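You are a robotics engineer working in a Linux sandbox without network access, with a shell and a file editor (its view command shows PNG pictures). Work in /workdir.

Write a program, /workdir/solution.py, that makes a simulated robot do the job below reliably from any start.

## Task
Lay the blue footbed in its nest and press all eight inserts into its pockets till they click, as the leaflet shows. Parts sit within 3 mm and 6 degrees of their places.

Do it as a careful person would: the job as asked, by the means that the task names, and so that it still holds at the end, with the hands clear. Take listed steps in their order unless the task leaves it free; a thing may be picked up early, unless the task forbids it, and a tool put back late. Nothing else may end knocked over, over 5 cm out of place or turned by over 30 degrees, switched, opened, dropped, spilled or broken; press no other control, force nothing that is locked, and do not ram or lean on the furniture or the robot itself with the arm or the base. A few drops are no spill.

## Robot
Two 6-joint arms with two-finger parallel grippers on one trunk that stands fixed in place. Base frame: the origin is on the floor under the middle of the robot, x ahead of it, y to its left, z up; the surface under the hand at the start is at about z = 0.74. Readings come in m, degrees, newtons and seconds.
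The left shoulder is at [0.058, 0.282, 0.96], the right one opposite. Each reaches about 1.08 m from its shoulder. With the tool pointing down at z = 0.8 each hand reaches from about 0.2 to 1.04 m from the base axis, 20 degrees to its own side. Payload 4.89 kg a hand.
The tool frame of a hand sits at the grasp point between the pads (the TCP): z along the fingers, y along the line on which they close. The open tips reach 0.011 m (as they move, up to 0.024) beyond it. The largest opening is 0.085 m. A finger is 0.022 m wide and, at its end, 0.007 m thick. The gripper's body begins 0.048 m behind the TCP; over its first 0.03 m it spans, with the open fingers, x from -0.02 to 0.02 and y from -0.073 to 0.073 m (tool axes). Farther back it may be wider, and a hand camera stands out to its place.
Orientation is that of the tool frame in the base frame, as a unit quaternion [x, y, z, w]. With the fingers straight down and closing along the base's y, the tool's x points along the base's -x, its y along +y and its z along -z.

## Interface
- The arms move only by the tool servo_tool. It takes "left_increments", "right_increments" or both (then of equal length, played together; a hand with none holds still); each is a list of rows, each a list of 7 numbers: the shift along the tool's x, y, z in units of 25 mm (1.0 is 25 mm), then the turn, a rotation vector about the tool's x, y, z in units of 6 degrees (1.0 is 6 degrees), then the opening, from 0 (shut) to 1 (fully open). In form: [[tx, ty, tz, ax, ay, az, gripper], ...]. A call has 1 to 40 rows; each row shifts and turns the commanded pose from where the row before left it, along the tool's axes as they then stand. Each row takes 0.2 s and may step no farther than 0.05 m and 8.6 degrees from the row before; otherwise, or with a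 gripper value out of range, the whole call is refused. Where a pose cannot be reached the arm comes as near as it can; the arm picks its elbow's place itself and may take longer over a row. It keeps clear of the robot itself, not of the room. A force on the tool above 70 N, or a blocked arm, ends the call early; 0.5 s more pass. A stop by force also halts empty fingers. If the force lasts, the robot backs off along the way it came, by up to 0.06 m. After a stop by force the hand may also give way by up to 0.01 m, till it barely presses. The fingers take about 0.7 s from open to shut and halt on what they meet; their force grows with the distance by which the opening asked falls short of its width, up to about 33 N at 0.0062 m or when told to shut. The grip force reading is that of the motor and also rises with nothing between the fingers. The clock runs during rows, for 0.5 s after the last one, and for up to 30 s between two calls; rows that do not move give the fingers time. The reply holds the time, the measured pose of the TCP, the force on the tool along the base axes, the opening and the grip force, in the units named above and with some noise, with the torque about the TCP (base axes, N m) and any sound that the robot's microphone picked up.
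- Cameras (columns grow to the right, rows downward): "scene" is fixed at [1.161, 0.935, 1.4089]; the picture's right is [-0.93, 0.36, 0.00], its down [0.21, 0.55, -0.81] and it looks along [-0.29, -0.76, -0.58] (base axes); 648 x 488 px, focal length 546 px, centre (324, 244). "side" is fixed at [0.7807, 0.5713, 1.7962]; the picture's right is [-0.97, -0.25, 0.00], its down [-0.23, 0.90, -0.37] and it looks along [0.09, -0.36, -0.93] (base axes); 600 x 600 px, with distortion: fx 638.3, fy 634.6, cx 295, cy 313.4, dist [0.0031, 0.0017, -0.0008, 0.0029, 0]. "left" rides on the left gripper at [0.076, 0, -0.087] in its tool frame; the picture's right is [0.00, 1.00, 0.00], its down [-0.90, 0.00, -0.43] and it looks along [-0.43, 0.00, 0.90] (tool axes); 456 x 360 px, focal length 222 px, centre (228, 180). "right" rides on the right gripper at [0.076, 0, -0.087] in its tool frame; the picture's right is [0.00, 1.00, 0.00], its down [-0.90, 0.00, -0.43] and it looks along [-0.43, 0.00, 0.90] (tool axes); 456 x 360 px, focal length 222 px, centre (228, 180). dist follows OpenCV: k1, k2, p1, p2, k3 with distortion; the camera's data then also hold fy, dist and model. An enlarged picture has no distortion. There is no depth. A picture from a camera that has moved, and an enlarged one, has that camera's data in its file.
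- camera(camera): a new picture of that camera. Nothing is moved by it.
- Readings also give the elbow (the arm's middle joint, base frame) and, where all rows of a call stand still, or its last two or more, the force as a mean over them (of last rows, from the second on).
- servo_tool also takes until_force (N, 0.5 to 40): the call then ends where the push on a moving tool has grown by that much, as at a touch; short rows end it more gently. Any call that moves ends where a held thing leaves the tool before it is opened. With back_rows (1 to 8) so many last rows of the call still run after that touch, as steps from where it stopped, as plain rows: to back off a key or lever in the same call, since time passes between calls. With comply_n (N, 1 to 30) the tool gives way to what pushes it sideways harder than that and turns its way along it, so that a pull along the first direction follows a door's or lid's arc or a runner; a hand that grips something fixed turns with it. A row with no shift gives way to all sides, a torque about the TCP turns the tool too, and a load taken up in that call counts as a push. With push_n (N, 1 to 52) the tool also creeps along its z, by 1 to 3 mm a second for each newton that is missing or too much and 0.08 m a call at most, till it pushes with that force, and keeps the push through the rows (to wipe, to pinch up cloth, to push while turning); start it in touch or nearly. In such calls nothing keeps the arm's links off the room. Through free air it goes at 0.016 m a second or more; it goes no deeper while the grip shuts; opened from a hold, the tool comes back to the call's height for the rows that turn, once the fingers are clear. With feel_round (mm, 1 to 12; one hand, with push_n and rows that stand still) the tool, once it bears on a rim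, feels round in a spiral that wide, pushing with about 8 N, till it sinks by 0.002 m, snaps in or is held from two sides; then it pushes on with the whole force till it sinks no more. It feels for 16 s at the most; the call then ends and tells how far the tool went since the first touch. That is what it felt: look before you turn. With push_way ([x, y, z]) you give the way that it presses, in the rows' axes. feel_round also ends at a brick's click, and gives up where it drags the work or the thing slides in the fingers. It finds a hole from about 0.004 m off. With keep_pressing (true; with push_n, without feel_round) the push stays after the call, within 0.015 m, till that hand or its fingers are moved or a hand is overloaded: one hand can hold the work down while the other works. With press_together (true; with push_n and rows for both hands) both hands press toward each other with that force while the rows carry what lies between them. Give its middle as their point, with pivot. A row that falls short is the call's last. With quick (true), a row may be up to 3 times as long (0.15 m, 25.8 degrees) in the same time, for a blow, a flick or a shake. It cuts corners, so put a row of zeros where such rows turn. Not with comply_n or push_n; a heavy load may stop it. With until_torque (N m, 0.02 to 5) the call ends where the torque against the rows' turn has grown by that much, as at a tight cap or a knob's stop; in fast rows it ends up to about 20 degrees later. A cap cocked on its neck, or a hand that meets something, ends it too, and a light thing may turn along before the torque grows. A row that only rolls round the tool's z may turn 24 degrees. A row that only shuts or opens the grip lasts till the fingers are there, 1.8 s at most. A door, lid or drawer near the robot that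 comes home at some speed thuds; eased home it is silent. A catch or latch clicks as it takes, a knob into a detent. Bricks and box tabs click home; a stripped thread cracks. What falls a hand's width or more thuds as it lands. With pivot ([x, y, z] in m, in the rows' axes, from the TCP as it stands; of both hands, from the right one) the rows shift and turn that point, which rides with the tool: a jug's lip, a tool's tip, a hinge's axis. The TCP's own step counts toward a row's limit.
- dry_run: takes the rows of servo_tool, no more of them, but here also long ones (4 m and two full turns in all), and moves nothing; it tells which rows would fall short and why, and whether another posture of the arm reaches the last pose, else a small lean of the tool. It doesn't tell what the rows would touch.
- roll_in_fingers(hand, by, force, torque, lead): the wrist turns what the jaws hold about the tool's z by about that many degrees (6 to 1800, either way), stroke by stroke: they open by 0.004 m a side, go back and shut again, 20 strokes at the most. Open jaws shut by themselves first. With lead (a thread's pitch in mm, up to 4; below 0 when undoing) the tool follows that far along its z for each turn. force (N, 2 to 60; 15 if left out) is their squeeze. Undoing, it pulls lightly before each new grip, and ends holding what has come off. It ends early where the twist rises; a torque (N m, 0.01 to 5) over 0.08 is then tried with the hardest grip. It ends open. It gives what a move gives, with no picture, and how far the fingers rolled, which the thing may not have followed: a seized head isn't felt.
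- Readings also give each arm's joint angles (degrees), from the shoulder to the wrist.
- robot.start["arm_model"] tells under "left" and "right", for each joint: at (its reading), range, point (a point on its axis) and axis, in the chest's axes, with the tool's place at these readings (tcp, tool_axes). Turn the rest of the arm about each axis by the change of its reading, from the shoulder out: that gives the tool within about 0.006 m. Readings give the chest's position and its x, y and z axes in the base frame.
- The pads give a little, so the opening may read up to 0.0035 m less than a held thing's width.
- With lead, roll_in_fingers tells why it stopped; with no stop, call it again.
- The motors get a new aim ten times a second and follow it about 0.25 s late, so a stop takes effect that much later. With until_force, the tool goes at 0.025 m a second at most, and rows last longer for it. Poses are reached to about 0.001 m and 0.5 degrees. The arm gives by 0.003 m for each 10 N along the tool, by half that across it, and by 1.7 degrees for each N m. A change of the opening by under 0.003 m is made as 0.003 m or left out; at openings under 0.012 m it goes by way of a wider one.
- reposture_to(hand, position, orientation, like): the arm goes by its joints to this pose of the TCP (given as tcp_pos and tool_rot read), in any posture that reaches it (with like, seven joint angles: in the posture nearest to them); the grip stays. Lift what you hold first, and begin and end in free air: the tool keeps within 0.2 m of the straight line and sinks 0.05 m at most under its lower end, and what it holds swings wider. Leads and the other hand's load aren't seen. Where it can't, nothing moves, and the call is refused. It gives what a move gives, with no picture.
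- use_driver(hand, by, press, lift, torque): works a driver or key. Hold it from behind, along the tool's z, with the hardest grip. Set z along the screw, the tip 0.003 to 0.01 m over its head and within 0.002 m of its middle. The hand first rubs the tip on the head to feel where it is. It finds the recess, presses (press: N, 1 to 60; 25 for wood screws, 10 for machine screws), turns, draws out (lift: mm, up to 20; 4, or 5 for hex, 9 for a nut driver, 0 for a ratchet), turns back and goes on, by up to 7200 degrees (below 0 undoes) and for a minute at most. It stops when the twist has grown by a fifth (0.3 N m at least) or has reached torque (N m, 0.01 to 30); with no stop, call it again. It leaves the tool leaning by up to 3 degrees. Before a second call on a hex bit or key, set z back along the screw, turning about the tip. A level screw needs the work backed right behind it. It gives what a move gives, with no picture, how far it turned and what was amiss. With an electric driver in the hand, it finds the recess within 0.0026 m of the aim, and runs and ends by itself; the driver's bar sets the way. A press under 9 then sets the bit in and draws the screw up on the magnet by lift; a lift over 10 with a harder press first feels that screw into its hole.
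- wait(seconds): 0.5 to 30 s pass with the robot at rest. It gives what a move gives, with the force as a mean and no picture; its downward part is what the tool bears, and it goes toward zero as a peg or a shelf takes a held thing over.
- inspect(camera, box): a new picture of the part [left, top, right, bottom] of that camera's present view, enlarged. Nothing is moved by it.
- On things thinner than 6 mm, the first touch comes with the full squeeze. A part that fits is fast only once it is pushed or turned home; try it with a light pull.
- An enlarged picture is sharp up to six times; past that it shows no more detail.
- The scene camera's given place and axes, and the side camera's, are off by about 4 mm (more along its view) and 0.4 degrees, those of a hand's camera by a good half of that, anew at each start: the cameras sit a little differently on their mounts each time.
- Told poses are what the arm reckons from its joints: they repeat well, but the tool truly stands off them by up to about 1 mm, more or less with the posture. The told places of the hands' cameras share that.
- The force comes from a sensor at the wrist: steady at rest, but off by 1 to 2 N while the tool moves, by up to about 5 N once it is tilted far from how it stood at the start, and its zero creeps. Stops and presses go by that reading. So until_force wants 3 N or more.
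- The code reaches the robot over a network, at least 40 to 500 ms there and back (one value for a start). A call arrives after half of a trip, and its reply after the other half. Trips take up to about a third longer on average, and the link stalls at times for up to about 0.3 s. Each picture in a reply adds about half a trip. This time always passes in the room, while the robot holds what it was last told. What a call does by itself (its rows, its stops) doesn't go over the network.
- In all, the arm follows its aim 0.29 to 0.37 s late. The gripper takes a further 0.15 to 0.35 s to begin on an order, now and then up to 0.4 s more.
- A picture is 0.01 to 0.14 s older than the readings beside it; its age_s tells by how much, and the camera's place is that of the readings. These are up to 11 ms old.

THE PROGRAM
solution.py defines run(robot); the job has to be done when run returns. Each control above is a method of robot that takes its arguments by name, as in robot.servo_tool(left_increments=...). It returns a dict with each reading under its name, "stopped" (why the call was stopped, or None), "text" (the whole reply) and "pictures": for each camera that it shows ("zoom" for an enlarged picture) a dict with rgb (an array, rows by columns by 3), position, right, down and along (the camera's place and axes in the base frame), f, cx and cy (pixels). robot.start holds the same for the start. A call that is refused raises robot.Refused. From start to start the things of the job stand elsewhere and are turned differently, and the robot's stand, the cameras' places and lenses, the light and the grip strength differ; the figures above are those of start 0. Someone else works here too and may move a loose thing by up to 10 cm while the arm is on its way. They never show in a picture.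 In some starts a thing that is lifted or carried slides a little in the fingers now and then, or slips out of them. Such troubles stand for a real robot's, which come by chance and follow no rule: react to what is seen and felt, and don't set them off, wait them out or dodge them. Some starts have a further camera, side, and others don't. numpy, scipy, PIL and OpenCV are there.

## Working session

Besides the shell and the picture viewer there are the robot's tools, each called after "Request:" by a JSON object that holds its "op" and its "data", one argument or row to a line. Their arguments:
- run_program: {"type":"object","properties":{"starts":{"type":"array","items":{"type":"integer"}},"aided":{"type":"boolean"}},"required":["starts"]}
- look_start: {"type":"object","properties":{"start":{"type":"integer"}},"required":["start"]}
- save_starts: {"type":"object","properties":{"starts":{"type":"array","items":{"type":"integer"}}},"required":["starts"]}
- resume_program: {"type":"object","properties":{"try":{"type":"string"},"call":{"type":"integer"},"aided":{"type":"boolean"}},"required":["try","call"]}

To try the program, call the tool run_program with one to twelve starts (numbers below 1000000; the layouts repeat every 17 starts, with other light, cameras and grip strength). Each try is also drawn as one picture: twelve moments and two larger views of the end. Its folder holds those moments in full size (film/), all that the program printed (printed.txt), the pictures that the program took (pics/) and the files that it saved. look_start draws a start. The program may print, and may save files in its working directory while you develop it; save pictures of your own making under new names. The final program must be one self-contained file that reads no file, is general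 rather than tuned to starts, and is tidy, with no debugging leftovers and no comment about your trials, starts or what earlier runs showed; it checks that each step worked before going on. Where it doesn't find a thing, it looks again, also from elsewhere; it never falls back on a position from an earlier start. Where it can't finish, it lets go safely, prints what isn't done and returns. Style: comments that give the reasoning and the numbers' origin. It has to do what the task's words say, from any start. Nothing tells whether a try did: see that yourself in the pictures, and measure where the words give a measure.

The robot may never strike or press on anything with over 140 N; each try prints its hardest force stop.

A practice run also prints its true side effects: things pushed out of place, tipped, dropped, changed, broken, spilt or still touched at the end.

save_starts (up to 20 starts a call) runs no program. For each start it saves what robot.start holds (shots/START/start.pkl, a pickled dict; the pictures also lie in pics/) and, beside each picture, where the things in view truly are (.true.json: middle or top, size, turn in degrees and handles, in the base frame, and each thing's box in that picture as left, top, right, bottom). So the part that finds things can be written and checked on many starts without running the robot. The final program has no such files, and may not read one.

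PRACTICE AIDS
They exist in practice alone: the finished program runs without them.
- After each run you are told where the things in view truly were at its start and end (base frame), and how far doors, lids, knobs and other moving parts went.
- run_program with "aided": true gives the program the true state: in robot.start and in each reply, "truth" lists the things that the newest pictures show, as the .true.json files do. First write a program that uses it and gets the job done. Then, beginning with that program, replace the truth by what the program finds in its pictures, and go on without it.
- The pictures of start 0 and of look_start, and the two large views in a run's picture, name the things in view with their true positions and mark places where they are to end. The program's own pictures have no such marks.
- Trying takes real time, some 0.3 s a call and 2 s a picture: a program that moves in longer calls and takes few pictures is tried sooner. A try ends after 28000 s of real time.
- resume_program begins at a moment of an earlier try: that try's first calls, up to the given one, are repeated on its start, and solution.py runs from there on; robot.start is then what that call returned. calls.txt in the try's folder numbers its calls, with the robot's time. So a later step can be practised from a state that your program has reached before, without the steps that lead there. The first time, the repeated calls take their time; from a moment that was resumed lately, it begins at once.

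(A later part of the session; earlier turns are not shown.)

```bash
cd /workdir && sed -n 1,520p solution.py
```

```text
"""Lay the blue footbed in its nest and press the eight inserts into its pockets."""
import collections
import copy
import functools
import itertools
import typing

import cv2
import numpy as np
from scipy.linalg import block_diag
from scipy.optimize import least_squares
from scipy.spatial import KDTree
from scipy.spatial.transform import Rotation

# ---------------------------------------------------------------------------------- geometry
MM = 0.001
UP = np.array([0.0, 0.0, 1.0])


def turn(vector):
    """Rotation matrix of a rotation vector in degrees."""
    return Rotation.from_rotvec(np.radians(vector)).as_matrix()


def turn_vector(matrix):
    """Rotation vector, in degrees, of a rotation matrix."""
    return np.degrees(Rotation.from_matrix(matrix).as_rotvec())


def heading(vector):
    return np.degrees(np.arctan2(vector[1], vector[0]))


def direction(degrees):
    return np.array([np.cos(np.radians(degrees)), np.sin(np.radians(degrees)), 0.0])


def wrap(degrees):
    return (degrees + 180) % 360 - 180


def lift(points, z=0.0):
    """Plane points as points in space."""
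    return np.column_stack([points, np.full(len(points), z)])


class Pose:
    """A rigid placement; `@` chains it with another one or carries points along."""

    def __init__(self, t=(0, 0, 0), R=np.eye(3)):
        self.t, self.R = np.array(t, float), np.array(R, float)

    @classmethod
    def flat(cls, t, yaw):
        return cls(t, turn(yaw * UP))

    def __matmul__(self, other):
        if isinstance(other, Pose):
            return Pose(self @ other.t, self.R @ other.R)
        return np.asarray(other) @ self.R.T + self.t

    def inverse(self):
        return Pose(-self.t @ self.R, self.R.T)

    def shifted(self, shift):
        return Pose(self.t + shift, self.R)

    def raised(self, height):
        return self.shifted(height * UP)

    def at_height(self, z):
        return self.raised(z - self.t[2])

    def offset_from(self, other):
        """Shift (m) and turn (degrees), in base axes, that lead from `other` to this pose."""
        return self.t - other.t, turn_vector(self.R @ other.R.T)

    def toward(self, other, share):
        shift, spin = other.offset_from(self)
        return Pose(self.t + share * shift, turn(share * spin) @ self.R)

    @property
    def yaw(self):
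        return heading(self.R[:, 0])

    @property
    def tilt(self):
        """Degrees by which the z axis is off the vertical, whether it points up or down."""
        return np.degrees(np.arccos(min(1.0, abs(self.R[2, 2]))))


def resample(polygon, step):
    """Evenly spaced points round a closed polygon, counter-clockwise."""
    if cv2.contourArea(np.float32(polygon), True) < 0:
        polygon = polygon[::-1]
    closed = np.vstack([polygon, polygon[:1]])
    way = np.r_[0, np.cumsum(np.linalg.norm(np.diff(closed, axis=0), axis=1))]
    at = np.linspace(0, way[-1], int(round(way[-1] / step)), endpoint=False)
    return np.column_stack([np.interp(at, way, closed[:, i]) for i in (0, 1)])


def outward(outline):
    """Outward normals of a counter-clockwise outline."""
    along = np.roll(outline, -1, 0) - np.roll(outline, 1, 0)
    along /= np.linalg.norm(along, axis=1, keepdims=True)
    return np.column_stack([along[:, 1], -along[:, 0]])


def traced(text, step=MM):
    """An outline from corner points written as "x,y x,y ..." in millimetres."""
    return resample(MM * np.array([pair.split(",") for pair in text.split()], float), step)


def circle(diameter):
    angles = np.linspace(0, 2 * np.pi, 96, endpoint=False)
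    return diameter / 2 * np.column_stack([np.cos(angles), np.sin(angles)])


def rectangle(length, width, step=MM):
    return resample(np.array([[-1, -1], [1, -1], [1, 1], [-1, 1]]) * [length / 2, width / 2], step)


class Edges(typing.NamedTuple):
    """Points on the edges of flat faces, with the outward normals of their walls and their faces."""
    points: np.ndarray
    normals: np.ndarray
    faces: np.ndarray
    wall: float     # its height, or 0 if there are only faces that look up

    @classmethod
    def of(cls, outline, holes=(), foot=None, wall=0.0, raised=()):
        """The top face lies at z = 0; `raised` are the outlines of further faces, with their heights."""
        loops = [(outline, 0.0, 1, 1)] + [(hole, 0.0, -1, 1) for hole in holes]
        loops += [(loop, z, 1, 1) for loop, z in raised] + ([(foot, -wall, 1, -1)] if wall else [])
        columns = zip(*[(lift(loop, z), lift(out * outward(loop)), lift(0 * loop, up))
                        for loop, z, out, up in loops])
        return cls(*map(np.vstack, columns), wall)

    def moved(self, pose):
        return Edges(pose @ self.points, self.normals @ pose.R.T, self.faces @ pose.R.T, self.wall)

    def squashed(self, middle, axis, scale):
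        """The edges of a soft part that is pressed together along the axis."""
        shrink = (1 - scale) * np.outer((self.points - middle) @ axis, axis * [1, 1, 0])
        return self._replace(points=self.points - shrink)

    def clear_from(self, eye, width):
        """Which points lie on a face that shows, or else on a wall that looks wider than `width`."""
        rays = eye - self.points
        face, wall = (rays * self.faces).sum(1), (rays * self.normals).sum(1)
        return (face > 0) | (self.wall * wall > -width * face) | (self.wall == 0)


# ------------------------------------------------------------------------------------- parts
# Outlines were traced in enlarged hand-camera pictures. A thing's frame has its origin in the
# middle of its top face, z up and x toward the toe.
SOLE = traced("""
    137.5,1.5 137.2,5.5 136.2,11.5 134.5,17.2 132.8,20.9 130.8,24.3 128.4,27.5 125.7,30.5
    121.0,34.3 116.0,37.6 110.7,40.3 103.3,43.5 97.7,45.5 90.0,47.9 86.1,48.8 76.3,50.6
    72.3,50.9 60.3,50.4 52.3,49.4 44.4,48.0 15.0,41.9 1.2,39.3 -8.8,38.1 -18.8,37.4 -28.8,37.6
    -38.8,38.7 -50.7,40.6 -72.4,44.6 -82.3,46.0 -88.3,46.4 -96.3,46.5 -102.3,45.6 -106.2,44.8
    -110.1,43.7 -115.6,41.3 -119.1,39.3 -122.3,37.0 -126.8,33.0 -130.7,28.4 -132.9,25.0
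    -134.8,21.5 -136.8,15.8 -137.1,13.8 -137.5,9.7 -137.4,7.7 -137.0,5.7 -135.3,-0.1 -132.5,-5.4
    -128.9,-10.2 -124.6,-14.4 -119.8,-18.0 -114.5,-20.8 -108.9,-23.0 -101.2,-25.0 -93.3,-26.3
    -65.3,-28.4 -57.3,-29.3 -51.3,-30.2 -33.7,-34.0 3.2,-43.7 18.8,-47.2 26.7,-48.7 34.7,-49.8
    40.6,-50.4 48.6,-50.9 54.6,-50.9 60.6,-50.7 70.6,-49.8 74.6,-49.2 84.3,-46.8 90.0,-45.0
    101.3,-40.8 104.8,-38.9 113.3,-33.5 119.8,-28.7 125.7,-23.4 129.6,-18.8 133.0,-13.8
    134.8,-10.2 136.7,-4.5 137.1,-2.5""", 2 * MM)
RIB = traced("""
    -27.9,2.4 -27.9,-2.4 -27.6,-3.7 -26.9,-4.9 -25.7,-5.7 -24.4,-5.95 24.4,-5.95 25.7,-5.7
    26.9,-4.9 27.6,-3.7 27.9,-2.4 27.9,2.4 27.6,3.7 26.9,4.9 25.7,5.7 24.4,5.95 -24.4,5.95
    -25.7,5.7 -26.9,4.9 -27.6,3.7""")
GREEN = traced("""
    26.0,18.6 24.9,19.9 24.2,20.3 23.4,20.7 22.6,20.9 21.8,20.9 18.5,20.8 16.1,20.6 5.6,19.2
    1.6,18.5 -21.4,13.1 -23.9,12.6 -24.6,12.4 -25.3,11.9 -25.9,11.4 -26.3,10.7 -26.6,9.9
    -26.8,8.3 -26.9,6.6 -26.9,-14.5 -26.7,-16.2 -26.4,-17.8 -26.1,-18.5 -25.6,-19.2 -25.0,-19.7
    -24.4,-20.2 -23.6,-20.5 -22.9,-20.7 -21.2,-20.9 21.9,-20.9 23.5,-20.5 24.2,-20.2 24.8,-19.7
    25.9,-18.5 26.2,-17.9 26.7,-16.3 26.9,-14.7 26.9,16.3 26.7,17.1""")
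YELLOW = traced("""
    -21.5,18.4 -22.0,17.7 -22.4,17.0 -22.6,16.2 -22.9,14.7 -22.9,-11.9 -22.7,-13.5 -22.3,-15.1
    -22.0,-15.9 -21.5,-16.6 -20.9,-17.1 -18.6,-18.1 -17.0,-18.6 -11.4,-19.3 -5.8,-19.7 6.3,-20.1
    18.4,-19.2 20.0,-18.7 20.7,-18.3 21.9,-17.2 22.3,-16.5 22.5,-15.7 22.9,-13.3 22.9,14.1
    22.7,15.7 22.3,17.2 21.9,17.9 20.8,19.0 20.1,19.4 19.4,19.7 17.8,20.0 17.0,20.1 -17.0,20.1
    -18.6,19.9 -19.4,19.8 -20.2,19.4 -20.9,19.0""")
PURPLE = traced("""
    -21.4,16.6 -21.8,15.9 -22.0,15.1 -22.2,13.5 -22.2,-12.9 -22.0,-14.5 -21.8,-15.3 -21.4,-16.0
    -20.3,-17.2 -19.6,-17.7 -18.8,-18.0 -18.0,-18.2 -16.4,-18.4 16.5,-18.4 18.1,-18.3 19.7,-17.8
    20.4,-17.4 21.4,-16.2 22.0,-14.7 22.3,-13.1 22.3,-3.2 21.9,-1.7 21.3,-0.2 20.9,0.5 20.4,1.1
    14.2,6.6 12.8,7.4 7.0,10.6 -12.2,17.7 -13.8,18.0 -17.9,18.4 -18.7,18.4 -19.5,18.2 -20.2,17.7""")
PINK = traced("""
    -21.7,-16.5 -20.7,-17.8 -20.2,-18.4 -19.6,-18.8 -18.8,-19.1 -18.0,-19.2 -16.4,-19.0
    -14.1,-18.4 -4.2,-14.6 0.9,-12.1 4.3,-10.0 13.7,-3.6 19.1,1.2 20.7,3.0 21.1,3.7 22.2,5.9
    22.4,6.7 22.4,7.5 21.9,14.8 21.6,16.4 21.2,17.1 20.8,17.7 20.1,18.2 19.4,18.6 18.6,18.8
    17.0,19.1 -16.2,19.2 -17.9,19.0 -18.7,18.9 -20.2,18.2 -20.8,17.7 -21.8,16.4 -22.1,15.7
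    -22.3,14.9 -22.4,13.3 -22.4,-13.4 -22.2,-15.0""")


class Part:
    """A prism as it lies: its upper face's outline, its thickness, and how far its foot is drawn in.

    `twins` are the turns about z, in degrees, that leave it the same; None if it is round.
    """

    def __init__(self, colour, outline, thick=9 * MM, holes=(), twins=(0,), taper=0.0):
        self.colour, self.outline, self.thick = colour, outline, thick
        self.holes, self.twins = holes, twins
        self.normals, self.tree = outward(outline), KDTree(outline)
        foot = outline - taper * self.normals
        self.edges, self.all_edges = Edges.of(outline, holes), Edges.of(outline, holes, foot, thick)
        self.radius = np.linalg.norm(outline, axis=1).max()
        self.corners = np.vstack([lift(outline[::2]), lift(foot[::2], -thick)])
        self.kind, self.top, self.shapes = self, UP, [self]

    def shape_of(self, kind, top):
        """Declares this to be another part that has toppled, so that its top faces `top`."""
        self.kind, self.top = kind, np.array(top, float)
        kind.shapes.append(self)
        return self

    def outside(self, points):
        """How far points of its own frame lie outside the outline, and that side's normals."""
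        nearest = self.tree.query(points[..., :2])[1]
        normals = self.normals[nearest]
        return ((points[..., :2] - self.outline[nearest]) * normals).sum(-1), normals

    def covers(self, point):
        return self.outside(point)[0] < 3 * MM


class Slot:
    """An insert, the place of its middle in the footbed, and the height of its pocket's rim (mm)."""

    def __init__(self, name, part, x, y, rim=0):
        self.name, self.part, self.rim = name, part, rim * MM
        self.place = Pose([x * MM, y * MM, part.thick - POCKET_DEPTH])
        self.pocket = part.outline + PLAY * part.normals + self.place.t[:2]


class Footbed(Part):
    def __init__(self):
        self.slots = [slot for slot in SLOTS if not slot.rim]
        super().__init__("blue", SOLE, holes=[slot.pocket for slot in self.slots])
        self.fill([])

    def fill(self, seated):
        """Seated inserts hide their pockets' rims, and show their own edges instead."""
        self.all_edges = Edges.of(
            SOLE, [slot.pocket for slot in self.slots if slot not in seated],
            raised=[(slot.part.outline + slot.place.t[:2], slot.place.t[2]) for slot in seated])


POCKET_DEPTH = 6 * MM   # the blue layer; it lies on a 3 mm base
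SNAP = 1.2 * MM         # an insert that has dropped in stands so proud, until it is pressed
PLAY = 0.6 * MM         # between an insert and its pocket, on each side
RING_PART = Part("orange", circle(40.8 * MM), holes=[circle(19.2 * MM)], twins=None)
PLUG_PART = Part("red", circle(18 * MM), thick=12 * MM, twins=None, taper=1.1 * MM)
RIB_PART = Part("white", RIB, twins=(0, 180))
YELLOW_PART, GREEN_PART = Part("yellow", YELLOW), Part("green", GREEN)
PINK_PART, PURPLE_PART = Part("pink", PINK), Part("purple", PURPLE)
# The two narrow inserts may topple.
RIB_ON_SIDE = Part("white", rectangle(55 * MM, 9 * MM), thick=11.9 * MM,
                   twins=(0, 180)).shape_of(RIB_PART, [0, 1, 0])
PLUG_ON_TOP = Part("red", circle(15.8 * MM), thick=12 * MM,
                   twins=None, taper=-1.1 * MM).shape_of(PLUG_PART, -UP)
PLUG_ON_SIDE = Part("red", rectangle(17.5 * MM, 12 * MM), thick=18 * MM).shape_of(PLUG_PART, [0, 1, 0])
PLUG_ON_SIDE.edges = PLUG_ON_SIDE.all_edges = PLUG_PART.all_edges.moved(
    Pose([0, 6 * MM, -9 * MM], turn([-90, 0, 0])))
SLOTS = [  # in the order of the leaflet
    Slot("heel ring", RING_PART, -98.1, 10.3),
    Slot("heel plug", PLUG_PART, -98.1, 10.3, rim=3),   # its pocket is the hole in the ring
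    Slot("first arch rib", RIB_PART, -36.1, 11.7),
    Slot("second arch rib", RIB_PART, -36.1, -7.4),
    Slot("yellow ball cushion", YELLOW_PART, 49.0, -24.2),
    Slot("green ball cushion", GREEN_PART, 44.9, 23.2),
    Slot("pink toe cushion", PINK_PART, 101.5, -20.5),
    Slot("purple toe cushion", PURPLE_PART, 101.4, 23.4),
]
FOOTBED = Footbed()
BOARD = Part("not blue", rectangle(0.17, 0.25, 4 * MM), thick=8 * MM, twins=(0, 180))
# The board under the footbed lies at a slant to it; this covers it either way.
FOOTBED_BOARD = Part("not blue", rectangle(0.30, 0.20, 4 * MM), thick=16 * MM)

# The nest is a plate with a dark sole printed on it and six pins round that.
NEST_PLATE = Part("not blue", rectangle(0.306, 0.127, 2 * MM), thick=12 * MM)
NEST_MARK = Part("not blue", SOLE - 0.3 * MM * outward(SOLE))
MARK_PLACE = Pose([0, 0, 0.6 * MM])     # the print stands a little over what the fingers feel
BED_PLACE = Pose([0, 0, FOOTBED.thick])
PIN = Part("not blue", circle(8 * MM), thick=11 * MM)
PIN_PLACES = [Pose([x * MM, y * MM, PIN.thick])
              for x, y in ((-142, 9), (142, 2.5), (-95, -31), (-98, 51), (72, -55), (74, 55))]

# The leaflet is an A3 sheet that leans back by 28 degrees, on a stand. Its frame lies in the
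# sheet, in the middle of the lower edge, with y up the sheet.
LEAFLET = Part("white", rectangle(0.42, 0.297, 4 * MM) + [0, 0.297 / 2], thick=0.1)
LEAFLET_LEAN = Pose(R=turn([90 - 28, 0, 0]))


# --------------------------------------------------------------------------------------- arm
FULLY_OPEN = 0.085
PAD_HALF_WIDTH = 0.011
FINGER_THICK = 0.007
MOST_STRETCH = 0.811    # the two long links measure 0.817 m together
MOST_ROLL = 170         # the last joint ends at 175 degrees


def tip_reach(opening):
    """How far the fingertips stand beyond the TCP: 11 mm when open, 24 mm when shut.

    The pads swing on 57.5 mm links that stand 37 mm out and 44 mm forward when fully open.
    """
    out = 0.037 - (FULLY_OPEN - opening) / 2
    return 0.011 + np.sqrt(0.0575 ** 2 - out ** 2) - 0.044


def pointing_down(yaw, lean=0.0):
    """Tool axes with the camera behind and the fingers leaning ahead, as seen along `yaw`."""
    return turn(yaw * UP) @ turn([0, -lean, 0]) @ np.diag([-1.0, 1.0, -1.0])


def fingertips_on(point, yaw, lean, opening):
    """The tool's pose with the fingertips on the point; leaning fingers bear on their low edge."""
    R = pointing_down(yaw, lean)
    return Pose(point - R @ [min(lean, 4) * 2.5 * MM, 0, tip_reach(opening)], R)


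def in_fingers(points, opening, margin):
    """Which points (tool frame) lie within `margin` of the fingers or their links."""
    x, y, back = abs(points[..., 0]), abs(points[..., 1]), tip_reach(opening) - points[..., 2]
    outer = opening / 2 + FINGER_THICK + 0.2 * np.maximum(back, 0)
    pads = ((x < PAD_HALF_WIDTH + margin) & (back > -margin)
            & (y > opening / 2 - margin) & (y < outer + margin))
    links = ((x < 0.02 + margin) & (back > 0.036 - margin) & (y < 0.073 + margin)
             & ((y > min(opening / 2, 0.01) - margin) | (points[..., 2] < margin - 0.048)))
    return pads | links


class Arm:
    """Turns poses in the base frame into servo rows, and keeps the newest readings."""

    def __init__(self, robot, side):
        self.robot, self.side = robot, side
        self.sounds = set()         # what the microphone has picked up, until it is dealt with
        self.read(robot.start)
        self.aim = self.pose        # the commanded pose, which the rows build on
        self.jaws = FULLY_OPEN      # the commanded opening
        self.base = np.add(robot.start["chest position"], robot.start["arm_model"][side]["point"][0])

    def read(self, reply):
        def reading(name):
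            return reply[f"{self.side}_{name}"]
        self.pose = Pose(reading("tcp_pos"), Rotation.from_quat(reading("tool_rot")).as_matrix())
        self.opening = reading("opening")
        # Empty fingers read under 1 N unless they are shut on each other.
        self.gripping = reading("grip_force") > 2 and self.opening > 3 * MM
        self.stopped = reply.get("stopped")
        for line in reply["text"].splitlines():
            if line.startswith("heard"):
                self.sounds.update(line.replace(",", " ").split()[1:])

    def heard(self, *sounds):
        """Whether one of the sounds has come since this was last asked."""
        came = self.sounds.intersection(sounds)
        self.sounds -= came
        return bool(came)

    def posture(self, pose):
        """For the left arm: how far the wrist is from the shoulder, and the last joint's angle.

        From the arm's model: the tool is 242 mm long, the wrist 100 mm, and the tool's axis
        passes 134 mm beside the plane of the two long links.
        """
        wrist = pose.t - 0.242 * pose.R[:, 2] - self.base
        swing = heading(wrist) + np.degrees(np.arcsin(0.1341 / max(np.hypot(*wrist[:2]), 0.1341)))
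        link = np.cross(direction(swing + 90), pose.R[:, 2])
        link /= np.linalg.norm(link)
        wrist += 0.1 * link
        return np.hypot(wrist @ direction(swing), wrist[2]), heading(link @ pose.R)

    def reaches(self, pose):
        stretch, roll = self.posture(pose)
        return stretch < MOST_STRETCH and abs(roll) < MOST_ROLL

    def follow(self, poses, **guard):
        """One row to each of the poses. Returns whether all were run."""
        for first in range(0, len(poses), 40):
            path = [self.aim] + poses[first:first + 40]
            steps = [before.inverse() @ after for before, after in zip(path, path[1:])]
            rows = [[*step.t / 0.025, *turn_vector(step.R) / 6, self.jaws / FULLY_OPEN] for step in steps]
            rows = {f"{self.side}_increments": np.array(rows).tolist()}
            self.read(self.robot.servo_tool(**rows, **guard))
            if self.stopped:
                # The commanded pose stays on the path, as far along as the tool got.
                passed = [before.toward(after, share) for before, after in zip(path, path[1:])
                          for share in np.linspace(0, 1, 11)]
                self.aim = min(passed, key=lambda pose: np.linalg.norm(pose.t - self.pose.t))
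                return False
            self.aim = path[-1]
        return True

    def line(self, *goals, step=0.02, **guard):
        """Straight from goal to goal in rows of `step` and 7 degrees, and a row to settle in."""
        poses = []
        for start, goal in zip((self.aim, *goals), goals):
            shift, spin = goal.offset_from(start)
            count = int(max(np.linalg.norm(shift) / step, np.linalg.norm(spin) / 7)) + 1
            poses += [start.toward(goal, (i + 1) / count) for i in range(count)]
        return self.follow(poses + poses[-1:], **guard)

    def feel(self, goal, force=3.0):
        """Goes toward the goal at 10 mm a second. Returns whether it met something."""
        return not self.line(goal, step=2 * MM, until_force=force)

    def trust_reading(self):
        """In free air the tool is where it is commanded, so the reading corrects the books.

        It is taken whole where it is off by more than the arm's 1 mm and 0.5 degrees.
        """
        shift, spin = self.pose.offset_from(self.aim)
        astray = np.linalg.norm(shift) > 1.3 * MM or np.linalg.norm(spin) > 0.7
        self.aim = self.aim.toward(self.pose, 1.0 if astray else 0.3)

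    def set_jaws(self, opening):
        self.jaws = float(np.clip(opening, 0, FULLY_OPEN))
        self.follow([self.aim])


# ------------------------------------------------------------------------------------ vision
def told_camera(picture):
    axes = np.array([picture[name] for name in ("right", "down", "along")]).T
    return Pose(picture["position"], Rotation.from_matrix(axes).as_matrix())


class View:
    """A picture; one of the hand camera also knows the state of the hand."""

    def __init__(self, picture, tool=None, opening=None, lever=None, mount=Pose()):
        self.told = told_camera(picture)
        if tool:
            # The camera's place is taken from the tool's, so that a held part has one and the
            # same place in the hand in every view.
            self.told = Pose(tool.t + self.told.R @ lever, self.told.R)
        self.camera = self.told @ mount
        self.tool, self.opening = tool, opening
        self.f = picture["f"]
        self.centre = np.array([picture["cx"], picture["cy"]]) - 0.5  # pixel centres are whole
        self.rgb = picture["rgb"]
        self.size = np.array(self.rgb.shape[1::-1])
        # The root evens out the contrast of edges in light and in shadow.
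        self.tone = cv2.GaussianBlur(np.sqrt(self.rgb.astype(np.float32) + 8), (0, 0), 0.8)

    def project(self, points):
        seen = self.camera.inverse() @ points
        return self.f * seen[..., :2] / np.maximum(seen[..., 2:], MM) + self.centre

    def on_plane(self, pixels, z):
        """Where the rays through these pixels meet the height z."""
        rays = lift((np.asarray(pixels) - self.centre) / self.f, 1.0) @ self.camera.R.T
        return self.camera.t + rays * (z - self.camera.t[2]) / np.minimum(rays[:, 2:], -0.2)

    def pixel_size(self, point):
        return (self.camera.inverse() @ point)[2] / self.f

    def behind_fingers(self, points, margin):
        """Follows each ray through the slab in which the fingers move."""
        to_tool = self.tool.inverse()
        eye, points = to_tool @ self.camera.t, to_tool @ points
        hidden = np.zeros(points.shape[:-1], bool)
        for x in (0.02, PAD_HALF_WIDTH, 0.0, -PAD_HALF_WIDTH):
            share = (eye[0] - x) / np.maximum(eye[0] - points[..., :1], eye[0] - x)
            hidden |= in_fingers(eye + share * (points - eye), self.opening, margin)
        return hidden

    def shows(self, points, margin, covers=()):
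        """Which points are in the picture, and not behind the fingers or a convex cover."""
        pixels = self.project(points)
        shown = ((pixels > 5) & (pixels < self.size - 6)).all(-1)
        if self.tool:
            shown &= ~self.behind_fingers(points, margin)
        if len(covers):
            mask = np.zeros(self.size[::-1], np.uint8)
            for cover in covers:
                hull = cv2.convexHull(np.int32(np.clip(self.project(cover), -9999, 9999)))
                width = int(2 * margin / self.pixel_size(cover.mean(0)))
                cv2.fillConvexPoly(mask, hull, 1)
                cv2.polylines(mask, [hull], True, 1, int(np.clip(width, 1, 99)))
            column, row = np.moveaxis(np.int32(np.clip(pixels, 0, self.size - 1)), -1, 0)
            shown &= mask[row, column] == 0
        return shown

    def find_edges(self, edges, index, reach):
        """Searches across these points of the edges, from the face outward, for the first sharp step.

        The first one is the face's own edge; its side wall and shadow come farther out.
        Returns the indices at which a step was found, its pixels, and the search directions.
        """
        points, normals = edges.points[index], edges.normals[index]
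        pixels = self.project(points)
        along = self.project(points + 0.1 * MM * np.cross(edges.faces[index], normals)) - pixels
        along /= np.linalg.norm(along, axis=1, keepdims=True) + 1e-9
        across = along[:, ::-1] * [1, -1]
        away = self.project(points + 0.1 * MM * normals) - pixels
        across *= np.sign((away * across).sum(1, keepdims=True))
        span = int(np.clip(reach / self.pixel_size(points.mean(0)), 1, 40)) + 2
        steps = np.arange(-span, span + 0.1, 0.5)
        grid = np.float32(pixels[:, None, None] + steps[:, None, None] * across[:, None, None]
                          + np.arange(-2, 3)[:, None] * along[:, None, None])
        profile = cv2.remap(self.tone, grid.reshape(len(pixels), -1, 2), None, cv2.INTER_LINEAR,
                            borderMode=cv2.BORDER_REPLICATE)
        profile = profile.reshape(len(pixels), len(steps), 5, 3).mean(2)
        slope = np.linalg.norm(profile[:, 4:] - profile[:, :-4], axis=2)
        before, middle, after = slope[:, :-2], slope[:, 1:-1], slope[:, 2:]
        floor = 0.35 * np.maximum(slope.max(1, keepdims=True), 1)  # over grain and soft shadows
        peaks = (middle >= before) & (middle > after) & (middle > floor)
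        first = np.arange(len(pixels)), peaks.argmax(1)
        bend = np.minimum(before[first] - 2 * middle[first] + after[first], -1e-6)
        offset = steps[3:-3][first[1]] + 0.25 * (before[first] - after[first]) / bend
        found = peaks.any(1)
        return index[found], (pixels + offset[:, None] * across)[found], across[found]
```

```bash
cd /workdir && sed -n 520,1070p solution.py
```

```text
def within(side, height, tilt, yaw, axes=np.eye(3)):
    """The stiffness that holds a fit within so many millimetres and degrees of its prior.

    `side` and `tilt` may each be a pair, for the first two of the axes.
    """
    shifts, turns = [*np.broadcast_to(side, 2), height], [*np.broadcast_to(tilt, 2), yaw]
    scaled = np.kron(np.eye(2), axes) / np.r_[MM * np.array(shifts), np.radians(turns)]
    return scaled @ scaled.T


def share_of(result):
    return result[-1]


def fit(edges, prior, stiffness, views, reach=4 * MM, covers=()):
    """The pose that lays the edges on the steps in the views, and the share that then agrees.

    The search narrows from `reach` to half a millimetre. The arm is off its told pose by up to
    1 mm, differently in each posture, so each view after the first gets a small offset of its own.
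    """
    pose, share, offsets = prior, 0.0, np.zeros((len(views), 3))
    leeway = np.repeat([0.001 * MM] + [0.7 * MM] * (len(views) - 1), 3)
    stiffness = block_diag(stiffness, np.diag(leeway ** -2))
    for span in np.repeat(np.geomspace(reach, 0.5 * MM, 4), 2):
        sightings, expected = [], 0
        for view, offset, own in zip(views, offsets, np.eye(len(views))):
            placed = edges.moved(pose.shifted(offset))
            clear = placed.clear_from(view.camera.t, span + MM)
            shown = np.flatnonzero(clear & view.shows(placed.points, 0.6 * MM, covers))
            expected += len(shown)
            if len(shown):
                sightings.append((view, own, *view.find_edges(placed, shown, span)))
        if expected < 15:
            return pose, 0.0
        for _ in range(3):
            shift, spin = pose.offset_from(prior)
            matrix, pull, agree = stiffness, -stiffness @ np.r_[shift, np.radians(spin), offsets.flat], 0
            for view, own, index, pixels, across in sightings:
                # A step and the camera span a plane in which the edge's point has to lie.
                level = (across * (pixels - view.centre)).sum(1) / view.f
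                planes = np.column_stack([across, -level]) @ view.camera.R.T
                arms = edges.points[index] @ pose.R.T
                miss = ((pose.t + own @ offsets + arms - view.camera.t) * planes).sum(1)
                rates = np.hstack([planes, np.cross(arms, planes), np.kron(own, planes)])
                noise = max(0.25 * MM, 0.7 * view.pixel_size(pose.t))
                # Light shifts a whole stretch of an edge alike, so a dozen points count as one.
                weight = 1 / (1 + (miss / max(span / 3, noise / 2)) ** 2) / (12 * noise ** 2)
                matrix = matrix + rates.T @ (weight[:, None] * rates)
                pull = pull - rates.T @ (weight * miss)
                agree += np.exp(-0.5 * (miss / noise) ** 2).sum()
            step = np.linalg.solve(matrix, pull).reshape(-1, 3)
            pose, offsets = Pose(pose.t + step[0], turn(np.degrees(step[1])) @ pose.R), offsets + step[2:]
            share = agree / expected
    return pose, share


class Eye:
    """The camera on the working hand."""

    def __init__(self, arm):
        self.arm = arm
        self.mount = Pose()     # from where the camera is said to be to where it is
        picture = arm.robot.start["pictures"][arm.side]
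        self.in_tool = arm.pose.inverse() @ told_camera(picture)
        first = self.as_view(picture)
        self.lens = first.f, first.centre, first.size

    def as_view(self, picture):
        return View(picture, self.arm.pose, self.arm.opening, self.in_tool.t @ self.in_tool.R, self.mount)

    def wide(self):
        return self.as_view(self.arm.robot.camera(camera=self.arm.side)["pictures"][self.arm.side])

    def close(self, point, radius):
        """An enlarged picture of a ball round the point."""
        f, centre, size = self.lens
        seen = (self.arm.pose @ self.in_tool @ self.mount).inverse() @ point
        half = size / 2 * np.clip(2 * f * radius / seen[2] / size[1], 1 / 6, 1)
        middle = np.clip(f * seen[:2] / seen[2] + centre, half, size - half)
        box = [float(value) for value in (*(middle - half), *(middle + half))]
        return self.as_view(self.arm.robot.inspect(camera=self.arm.side, box=box)["pictures"]["zoom"])

    def calibrate(self, views, edges, pose):
        """Finds the mount from views of one level face, taken with the hand turned differently.

        The face's height is known by touch. As priors, the mount is said to be off by about 2.5 mm
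        and 0.25 degrees, and the arm's own error may change by 0.25 mm. Returns the face's pose.
        """
        def arrange(x):
            mount = Pose(x[:3] * MM, turn(x[3:6]))
            for view, offset in zip(views, x[9:].reshape(-1, 3)):
                view.camera = (view.told @ mount).shifted(offset * MM)
            return mount, Pose.flat(pose.t + [x[6] * MM, x[7] * MM, 0], pose.yaw + x[8])

        def misses(x):
            face = arrange(x)[1]
            off = np.concatenate(
                [((view.project(face @ edges.points[index]) - pixels) * across).sum(1)
                 * view.pixel_size(face.t) / MM for view, index, pixels, across in sightings])
            # In millimetres, and levelled off so that stray steps don't count.
            return np.r_[span / 2 * np.tanh(2 * off / span), x[:3] / 2.5, x[3:6] / 0.25, x[9:] / 0.25]

        x = np.zeros(9 + 3 * len(views))
        for span in (8, 5, 3, 1.5, 1):
            placed = edges.moved(arrange(x)[1])
            shown = [np.flatnonzero(view.shows(placed.points, 3 * MM)) for view in views]
            sightings = [(view, *view.find_edges(placed, index, span * MM))
                         for view, index in zip(views, shown)]
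            x = least_squares(misses, x).x
        x[9:] = 0
        self.mount, face = arrange(x)
        return face


# ------------------------------------------------------------------------------------ search
# Colours as (log R/G, log B/G), which light and shade hardly change. They were read off the
# hand camera's pictures, and are used after the cast has been taken off at the table's wood.
COLOURS = {
    "blue": (-0.36, 0.39), "purple": (0.35, 0.48), "pink": (0.49, 0.09), "red": (0.97, -0.14),
    "orange": (0.58, -0.65), "yellow": (0.22, -1.07), "green": (-0.43, -0.75),
    "mat": (-0.30, -0.18), "white": (0.04, -0.07), "beige": (0.14, -0.27), "wood": (0.27, -0.36),
}
# Search scores: a perfect match gets 2, its edges or its colour alone at most 1. A part that
# leans, or lies in glare, may be only faintly like itself.
LIKELY, FAINT = 0.85, 0.5


def chroma(rgb):
    logs = np.log(cv2.GaussianBlur(np.float32(rgb), (0, 0), 0.7) + 3)
    return logs[..., ::2] - logs[..., 1:2]


def colour_cast(views):
    """By how much the wood, which fills most of a survey, is off its usual colour."""
    offs = np.vstack([chroma(view.rgb)[view.rgb.max(2) > 40] for view in views]) - COLOURS["wood"]
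    cast = np.zeros(2)
    for _ in range(4):
        cast = np.median(offs[np.linalg.norm(offs - cast, axis=1) < 0.2], axis=0)
    return np.float32(cast)


def has_colour(part, pose, views, cast):
    """Whether some view shows the part's colour just inside its outline; glare shifts it by up to 0.4."""
    for view in views:
        pixels = view.project(pose @ lift(part.outline - 2 * MM * part.normals))
        column, row = np.int32(np.clip(pixels, 0, view.size - 1)).T
        colour = np.median(chroma(view.rgb)[row, column], axis=0) - cast
        if np.linalg.norm(colour - COLOURS[part.colour]) < 0.5:
            return True
    return False


class TopView:
    """A square piece of a view, redrawn from straight above at the height of its middle."""

    def __init__(self, view, middle, half, cell, cast, covers=()):
        self.middle, self.cell, self.half = np.array(middle), cell, int(half / cell)
        rows, columns = np.indices((2 * self.half + 1,) * 2)
        self.points = self.point(columns, rows)
        self.valid = view.shows(self.points, 2 * MM, covers)
        blur = max(0.3, 0.4 * cell / view.pixel_size(self.middle))
        self.rgb = cv2.remap(cv2.GaussianBlur(np.float32(view.rgb), (0, 0), blur),
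                             np.float32(view.project(self.points)), None, cv2.INTER_LINEAR)
        offs = (chroma(self.rgb) - cast)[:, :, None] - np.float32(list(COLOURS.values()))
        closeness = -(offs ** 2).sum(-1) / (2 * 0.12 ** 2)
        odds = np.exp(closeness - closeness.max(-1, keepdims=True))
        odds *= self.valid[..., None] / odds.sum(-1, keepdims=True)
        self.colour = dict(zip(COLOURS, np.moveaxis(odds, -1, 0)))
        self.colour["not blue"] = -self.colour["blue"]
        # The nest's steel has no hue either, but it is darker than the whitest thing within 3 cm.
        light = self.rgb.min(2)
        whitest = cv2.dilate(cv2.blur(light * (self.colour["white"] > 0.5), (2, 2)),
                             np.ones((2 * int(0.03 / cell) + 1,) * 2))
        self.colour["white"] *= np.minimum(light / (whitest + 1), 1) ** 2
        # Edge directions as doubled angles, so that it doesn't matter which side is lighter.
        tone = cv2.GaussianBlur(np.sqrt(self.rgb + 8), (0, 0), 0.8)
        dx, dy = cv2.Sobel(tone, -1, 1, 0) / 8, cv2.Sobel(tone, -1, 0, 1) / 8
        gain = self.valid / ((dx ** 2 + dy ** 2).sum(-1) + 0.2 ** 2)
        self.grain = np.dstack([(dx ** 2 - dy ** 2).sum(-1) * gain, 2 * (dx * dy).sum(-1) * gain])

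    def point(self, column, row):
        return self.middle + self.cell * np.stack([column - self.half, row - self.half, 0 * row], -1)

    def stencil(self, part, yaw):
        """Rewards the colour inside the outline, its lack just outside, and edges along it.

        What is far from the middle counts most, or any long stripe would pass for a rib.
        """
        band = max(2, int(5 * MM / self.cell))
        half = int(part.radius / self.cell) + band + 2
        spin = turn(yaw * UP)[:2, :2]
        inside = np.zeros((2 * half + 1,) * 2, np.uint8)
        loops = [loop @ spin.T / self.cell + half for loop in (part.outline, *part.holes)]
        cv2.fillPoly(inside, [np.int32(16 * loop) for loop in loops], 1, shift=4)
        weight = ((np.indices(inside.shape) - half) ** 2).sum(0)
        disc = cv2.getStructuringElement(cv2.MORPH_ELLIPSE, (2 * band + 1,) * 2)
        around = weight * (cv2.dilate(inside, disc) - inside)
        stencil = np.zeros(inside.shape + (3,), np.float32)
        stencil[..., 0] = inside / inside.sum() - around / around.sum()
        column, row = np.int32(np.vstack(loops).round()).T
        x, y = spin @ part.edges.normals[:, :2].T
        shares = weight[row, column, None] / weight[row, column].sum()
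        np.add.at(stencil, (row, column), shares * np.column_stack([0 * x, x * x - y * y, 2 * x * y]))
        return stencil

    def search(self, part, step, count=3, apart=None, pull=0.0):
        """The best places for a part, as (score, pose); a perfect match scores 2.

        A place within the outline of a better one doesn't count, unless it is turned `apart`.
        Each metre from the middle costs `pull` in the ranking.
        """
        image = np.float32(np.dstack([self.colour[part.colour], self.grain]))
        yaws = np.arange(0, 360 / len(part.twins), step) if part.twins else np.zeros(1)
        scores = []
        for yaw in yaws:
            stencil = self.stencil(part, yaw)
            padded = cv2.copyMakeBorder(image, *[len(stencil) // 2] * 4, cv2.BORDER_CONSTANT)
            scores.append(cv2.matchTemplate(padded, stencil, cv2.TM_CCORR))
        scores, found = np.array(scores), []
        handicap = pull * np.linalg.norm(self.points - self.middle, axis=-1)
        for _ in range(count):
            index, row, column = np.unravel_index((scores - handicap).argmax(), scores.shape)
            pose = Pose.flat(self.point(column, row), yaws[index])
            found.append((float(scores[index, row, column]), pose))
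            outline = (pose @ lift(part.outline) - self.middle)[:, :2] / self.cell + self.half
            covered = cv2.fillPoly(np.zeros(self.valid.shape, np.uint8), [np.int32(outline.round())], 1)
            alike = abs(wrap(yaws - yaws[index])) < (apart or 360)
            scores[alike[:, None, None] & (covered > 0)] = -1
        return found


def best_places(views, part, z, cast, count=3):
    """Where in these wide views the part most likely lies, best first, as (score, pose)."""
    large = part.radius > 0.05
    found = []
    for view in views:
        middle = view.on_plane([view.size * [0.5, 0.42]], z)[0]
        span = 1.05 * (view.camera.t[2] - z)
        cell = min(span / 110 if large else span / 170, 4 * MM)
        found += TopView(view, middle, span, cell, cast).search(part, 4 if large else 18, count)
    return sorted(found, key=lambda hit: -hit[0])


def crossing(rays):
    """The point nearest to lines given as (origin, a second point)."""
    matrix, pull = np.zeros((3, 3)), np.zeros(3)
    for origin, through in rays:
        way = (through - origin) / np.linalg.norm(through - origin)
        across = np.eye(3) - np.outer(way, way)
        matrix, pull = matrix + across, pull + across @ origin
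    return np.linalg.solve(matrix + 1e-6 * np.eye(3), pull + 1e-6 * rays[0][1])


def exact_pose(part, guesses, views, near, cast, covers):
    """Fits each guess, a shape of the part with its edges, to views from different sides.

    It may lean on something, so the fits are begun level and then tilted, at the likeliest
    yaws. What lies under the covers is passed over. Returns the best guess, its pose and its share.
    """
    cell, middle, best = max(0.7 * MM, part.radius / 60), near, (*guesses[0], Pose(near), 0.0)
    for _ in range(2):  # the first round finds the height, without which the stencil's size is off
        tops = [TopView(view, middle, part.radius + 0.02, cell, cast, covers) for view in views]
        found = [top.search(part, 5, 3, apart=20, pull=25) for top in tops]
        middle = crossing([(view.camera.t, hits[0][1].t) for view, hits in zip(views, found)])
        if np.linalg.norm(middle - near) > 0.035 or min(hits[0][0] for hits in found) < FAINT:
            return best
    likely = {round(pose.yaw) % 360 for score, pose in found[0] if score >= 0.7 * found[0][0][0]}
    if part.twins == (0,) and part is not FOOTBED:  # a cushion looks much the same half a turn round
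        likely |= {(yaw + 180) % 360 for yaw in likely}
    for slope in {PLUG_PART: (0, 18, 36), RIB_PART: (0, 18, 36), FOOTBED: (0, 5)}.get(part, (0, 18)):
        for shape, edges in guesses:
            yaws = likely if part.twins else range(0, 360, 30) if shape.twins else [0]
            sides = range(0, 360, 180 if shape is PLUG_ON_SIDE else 45) if slope else [0]
            stiffness = within(10, 5, 15, 20 if shape.twins else 0.1)
            # The match may have caught the top face, or the whole body with its side wall.
            for yaw, side, height in itertools.product(yaws, sides, (0, shape.thick / 2)):
                start = Pose.flat(middle, yaw) @ Pose(R=turn(slope * direction(side))) @ Pose(height * UP)
                if all((view.camera.t - start.t) @ start.R[:, 2] > 0.03 for view in views):
                    pose, share = fit(edges, start, stiffness, views, max(3.5 * MM, 3 * cell))
                    if share > share_of(best) and pose.tilt < 45:   # beyond that it is another shape
                        best = shape, edges, pose, share
        if share_of(best) > 0.8:
            break
    return best


def find_patch(views, colour, z, cast):
    """Points on the rim of the largest patch of that colour, if it is larger than any insert."""
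    largest, rim = 150, np.zeros((0, 3))    # cells of 5 mm; the largest insert covers 85
    for view in views:
        top = TopView(view, view.on_plane([view.size / 2], z)[0], 0.45, 5 * MM, cast)
        mask = cv2.morphologyEx(np.uint8(top.colour[colour] > 0.7), cv2.MORPH_OPEN, np.ones((5, 5)))
        for patch in cv2.findContours(mask, cv2.RETR_EXTERNAL, cv2.CHAIN_APPROX_SIMPLE)[0]:
            if cv2.contourArea(patch) > largest:
                largest, rim = cv2.contourArea(patch), top.point(*cv2.convexHull(patch)[:, 0].T)
    return rim


def find_board(views, z, cast):
    """The inserts' board is wood on wood, and is sought where most of them lie. Returns pose and share."""
    cushions = RING_PART, YELLOW_PART, GREEN_PART, PINK_PART, PURPLE_PART
    middle = np.median([best_places(views, part, z, cast, 1)[0][1].t for part in cushions], axis=0)
    hits = [TopView(view, middle, 0.22, 3 * MM, cast).search(BOARD, 4, 1, pull=1)[0] for view in views]
    return max((fit(BOARD.edges, pose, within(10, 0.5, 0.1, 4), views, 8 * MM) for _, pose in hits),
               key=share_of)


def find_leaflet(views, table):
    """Tries all places on the table for a sheet that is whiter just inside its rim than outside.

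    Returns its pose, and the share of its rim that agrees.
    """
    rim, normals = LEAFLET.edges.points[::12], LEAFLET.edges.normals[::12]
    probes = np.array([rim - 15 * MM * normals, rim + 15 * MM * normals])
    places = lift(np.mgrid[0.4:1.5:0.012, -0.7:0.9:0.012].reshape(2, -1).T, table)
    whiteness = []
    for view in views:
        # The weakest colour channel is high only on white; closing wipes out the print.
        white = cv2.morphologyEx(view.rgb.min(2), cv2.MORPH_CLOSE, np.ones((5, 5)))
        rays = view.on_plane(np.indices(view.size).reshape(2, -1).T, table)
        shown = view.shows(rays, 3 * MM).reshape(view.size).T
        whiteness.append(np.where(shown, np.log(white + 10.0), np.nan).astype(np.float32))
    candidates = []
    for yaw in range(-180, 1, 4):   # it faces the robot's side of the table
        points = np.float32(places[:, None, None] + Pose.flat([0, 0, 0], yaw) @ LEAFLET_LEAN @ probes)
        score = 0
        for view, white in zip(views, whiteness):
            pixels = np.float32(view.project(points)).reshape(len(places), -1, 2)
            seen = cv2.remap(white, pixels, None, cv2.INTER_NEAREST, borderValue=np.nan)
            step = seen[:, :len(rim)] - seen[:, len(rim):]
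            score = score + np.nansum(np.clip(step / 0.3, -1, 1) - 0.3, axis=1)
        candidates.append((score.max(), Pose.flat(places[score.argmax()], yaw) @ LEAFLET_LEAN))
    # The print makes edges inside the sheet, so the search runs from outside inward.
    edges = LEAFLET.edges._replace(normals=-LEAFLET.edges.normals)
    return max((fit(edges, pose, within(20, 2, 0.5, 3), views, 15 * MM)
                for _, pose in sorted(candidates, key=lambda hit: -hit[0])[:3]), key=share_of)


# ---------------------------------------------------------------------------------- planning
WIDE_GAP = 0.02     # gaps wider than this are all the same
USUAL_LEAN = 32     # degrees at most; at 45 the camera's bracket is as low as the fingertips


class Solid:
    """A part as something that is in the hand's way."""

    def __init__(self, part, pose, margin=0.0):
        self.part, self.to_own, self.margin = part, pose.inverse(), margin

    def gap(self, points):
        part, reach = self.part, self.margin + WIDE_GAP
        points = self.to_own @ points
        heights = np.maximum(points[:, 2], -part.thick - points[:, 2])
        near = (heights < reach) & (np.hypot(points[:, 0], points[:, 1]) < part.radius + reach)
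        if not near.any():
            return WIDE_GAP
        return np.maximum(part.outside(points[near])[0], heights[near]).min() - self.margin

    def side_toward(self, point):
        """The outward direction of the side that faces the point."""
        return self.part.outside(self.to_own @ point)[1] @ self.to_own.R[:2]


def grid(*ranges):
    return np.array(list(itertools.product(*ranges)))


@functools.lru_cache(maxsize=None)
def hand_points(*openings):
    """Points on the hand in the tool frame, with the fingers at each of these openings."""
    points = [grid(np.linspace(-0.1, 0.1, 9), (-0.025, 0.025), (-0.075, -0.13)),    # camera, bracket
              grid((-0.06, 0, 0.06), (-0.06, 0, 0.06), (-0.14, -0.22, -0.3))]       # wrist
    for opening in openings:
        x, side, out, back = grid(np.linspace(-1, 1, 7), (-1, 1), (0, 0.5, 1), (0, 0.004, 0.01, 0.02)).T
        y = side * (opening / 2 + out * (FINGER_THICK + 0.2 * back))
        points.append(np.column_stack([x * PAD_HALF_WIDTH, y, tip_reach(opening) - back]))
        points.append(grid((-0.02, 0.02), np.linspace(-0.073, 0.073, 7), (tip_reach(opening) - 0.04, -0.07)))
    return np.vstack(points)


class Grip:
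    """A way to pinch a part.

    `place` lies on the top face midway between the pads, with y along the closing line. The
    tips go `bite` down the sides, which leaves the lower half free to enter a pocket. A
    squeeze of 5 mm gives 8 to 15 N, and keeps the soft parts nearly in shape. Before the fingers
    close, the hand is told to go `dig` farther down, against what lies round the part.
    """

    def __init__(self, place, width, flaw=0.0, bite=4.5 * MM, squeeze=5 * MM, spare=5 * MM, dig=0.0,
                 most_lean=USUAL_LEAN):
        self.place, self.width, self.flaw = place, width, flaw
        self.bite, self.dig, self.most_lean = bite, dig, most_lean
        self.shut = max(width - squeeze, 0.0)
        self.open = min(width + 2 * spare, FULLY_OPEN)
        self.loose = min(width + spare, FULLY_OPEN)

    def hold(self, yaw, lean):
        """The tool in the part's frame. It leans about the closing line, so the pads stay flat
        on the part; the more it leans, the more it grips with the pads' low corners."""
        R = pointing_down(yaw, lean)
        on_pad = [8 * MM * np.clip(lean / 25, -1, 1), 0, tip_reach(self.width - 2 * MM)]
        return self.place @ Pose(-self.bite * UP - R @ on_pad, R)

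    def upright(self, part, pose):
        """The grip, swung about its closing line and the middle of a slanting part until it is upright."""
        x, _, z = UP @ pose.R @ self.place.R
        half, swung = Pose(part.thick / 2 * UP), copy.copy(self)
        swung.place = self.place @ half.inverse() @ Pose(R=turn([0, heading([z, x]), 0])) @ half
        return swung


def pinch(part, x, y, yaw, **details):
    """The grip with the pads' middle near (x, y) mm and their faces along `yaw`."""
    place = Pose.flat([x * MM, y * MM, 0], yaw)
    along, across, _ = (place.inverse() @ lift(part.outline)).T
    across = across[abs(along) < PAD_HALF_WIDTH]
    return Grip(place @ Pose([0, (across.min() + across.max()) / 2, 0]), np.ptp(across), **details)


def pinches(part, *places):
    return [pinch(part, x, y, yaw, flaw=flaw) for x, y, yaw, flaw in places]


def rim_grip(angle):
    """On the wall round the footbed's heel pocket, with one finger in the pocket."""
    heel = SLOTS[0].place.t * [1, 1, 0]
    inner = RING_PART.radius + PLAY
    around = lift(SOLE) - heel
    beside = abs(around @ direction(angle + 90)) < 4 * MM
    outer = (around[beside] @ direction(angle)).max()
    place = Pose.flat(heel + (inner + outer) / 2 * direction(angle), angle - 90)
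    return Grip(place, outer - inner, 2.0, bite=4.7 * MM, squeeze=FULLY_OPEN, spare=7.5 * MM, most_lean=44)


# The footbed fits the jaws only at its waist, 75 mm wide. Far off, where the hand has to point
# outward, it is taken by the rim; that grip is too loose to aim by, so it only brings it nearer.
RIM_GRIPS = [rim_grip(angle) for angle in range(90, 271, 10)]
ALL_ROUND = [(0, 0, yaw, 0) for yaw in range(0, 180, 15)]
# Places where two sides face each other; sides that aren't parallel count as a flaw.
GRIPS = {
    FOOTBED: [pinch(FOOTBED, -30, 0, -6, bite=5.5 * MM, squeeze=15 * MM, spare=10 * MM)],
    RING_PART: pinches(RING_PART, *ALL_ROUND),
    PLUG_PART: pinches(PLUG_PART, *ALL_ROUND),
    RIB_PART: pinches(RIB_PART, (0, 0, 90, 0), (0, 0, 0, 0), (12, 0, 0, 1), (-12, 0, 0, 1)),
    RIB_ON_SIDE: pinches(RIB_ON_SIDE, (0, 0, 90, 0), (0, 0, 0, 0), (12, 0, 0, 1), (-12, 0, 0, 1)),
    PLUG_ON_TOP: pinches(PLUG_ON_TOP, *ALL_ROUND),
    # Round the barrel the tips have to reach past its middle; the faces can be taken higher up.
    PLUG_ON_SIDE: [pinch(PLUG_ON_SIDE, 0, 0, 90, bite=12 * MM), pinch(PLUG_ON_SIDE, 0, 0, 0, bite=8 * MM)],
    YELLOW_PART: pinches(YELLOW_PART, (0, 0, 90, 0), (0, 0, 0, 0)),
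    GREEN_PART: pinches(GREEN_PART, (0, 0, 90, 0), (6, 0, 5, 2)),
    PINK_PART: pinches(PINK_PART, (0, 10, 90, 0), (-11, 2, 25, 4)),
    PURPLE_PART: pinches(PURPLE_PART, (0, -8, 90, 0), (-12, -1, 160, 4)),
}
# The last resort where there is little room. In a pocket an insert stands only 3 mm out. The tips get
# hold of that only if they are pressed on the footbed close beside it; the 7 mm that the arm then
# gives make about 8 N.
TIGHT_GRIPS = {
    part: [Grip(grip.place, grip.width, grip.flaw + 10, grip.bite - 2.5 * MM, 8 * MM, 2.5 * MM, dig=8 * MM)
           for grip in grips] for part, grips in GRIPS.items()}


class Plan:
    """How to take a part and where to put it down."""

    def __init__(self, cost, grip, hold, goal):
        self.cost, self.grip, self.hold, self.goal = cost, grip, hold, goal


class Room:
    """What stands on the table, and which poses of the hand it leaves free."""

    def __init__(self, arm, table):
        self.arm, self.table = arm, table
        self.table_yaw = 0.0
        self.ground = np.zeros((0, 3))  # points known to be on the table
        self.solids = {}                # lists of them, by name

    def gap(self, points):
        solids = itertools.chain(*self.solids.values())
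        return min([points[:, 2].min() - self.table] + [solid.gap(points) for solid in solids])

    def clear_of_leaflet(self, points):
        return all(solid.gap(points) > 10 * MM for solid in self.solids.get("leaflet", ()))

    def allows(self, pose):
        return self.arm.reaches(pose) and self.clear_of_leaflet(pose @ hand_points(FULLY_OPEN))

    def trouble(self, tool, *openings):
        """What speaks against a working pose: narrow gaps, a slanted hand, a nearly straight arm."""
        if not (self.arm.reaches(tool) and self.arm.reaches(tool.raised(0.03))):
            return np.inf
        gap = self.gap(tool @ hand_points(*openings)) / MM
        stretch = max(self.arm.posture(tool)[0] - 0.795, 0) / MM
        return 6 / (min(gap, 5) + 0.5) + tool.tilt / 20 + stretch / 10 if gap > 0 else np.inf

    def plan(self, pose, grips, goals, shunned=()):
        """The cheapest way to bring a part from the pose to one of the goals, or None.

        Goals come with a cost each. Holds near the shunned ones have failed before.
        """
        def trouble(tool, grip, opening):
            return self.trouble(tool, opening, grip.width) if tool.tilt < grip.most_lean + 3 else np.inf

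        takes = []
        for grip, yaw in itertools.product(grips, (0, 180)):
            for lean in range(-grip.most_lean, grip.most_lean + 1, 4):
                hold = grip.hold(yaw, lean)
                tool = pose @ hold
                cost = grip.flaw + trouble(tool, grip, grip.open) + abs(lean) / 20
                cost += max(abs(lean) - USUAL_LEAN, 0)
                cost += 3 * sum(abs(tool.R[:, 1] @ other.R[:, 1]) > 0.95 for other in shunned)
                takes.append((cost, grip, hold))
        best = Plan(np.inf, None, None, None)
        for cost, grip, hold in sorted(takes, key=lambda take: take[0]):
            for extra, goal in goals:
                if cost + extra + 1 < best.cost:    # no working pose costs less than 1
                    lay = goal @ hold
                    swing = abs(self.arm.posture(lay)[1] - self.arm.posture(pose @ hold)[1])
                    total = cost + extra + swing / 200 + trouble(lay, grip, grip.loose)
                    if total < best.cost:
                        best = Plan(total, grip, hold, goal)
        return best if best.grip else None

    def on_table(self, points):
        """A rectangle along the table's sides round all that stands on it is table, too."""
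        ways = np.array([direction(self.table_yaw + 90 * i) for i in range(4)]).T
        return (points @ ways <= (self.ground @ ways).max(0)).all(-1)

    def free_places(self, part, pose):
        """Level poses on the bare table with their costs, the nearest first.

        The upright hand reaches about 0.9 m from the shoulder; places beyond 0.8 m cost more.
        """
        spots = lift(grid(np.arange(0.3, 1.1, 0.02), np.arange(-0.4, 0.9, 0.02)), self.table + part.thick)
        far = np.linalg.norm((spots - self.arm.base)[:, :2], axis=1)
        costs = 10 * np.linalg.norm(spots - pose.t, axis=1) + 20 * np.maximum(far - 0.8, 0)
        spins = range(-180, 180, 15) if part.twins else [0]
        places = [(cost + abs(spin) / 90, spot, spin) for spin in spins
                  for cost, spot, good in zip(costs, spots, self.on_table(spots) & (far < 0.92)) if good]
        rim = resample(part.outline + 0.01 * part.normals, 8 * MM)
        middle = lift(np.vstack([0.7 * rim, 0.4 * rim]), -part.thick / 2)   # the rim may overhang
        face = np.vstack([middle, lift(rim, -part.thick / 2)])
        solids = list(itertools.chain(*self.solids.values()))
        for cost, spot, spin in sorted(places, key=lambda place: place[0]):
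            place = Pose.flat(spot, pose.yaw + spin)
            points = place @ face
            if self.on_table(place @ middle).all() and all(solid.gap(points) > 8 * MM for solid in solids):
                yield cost, place
```

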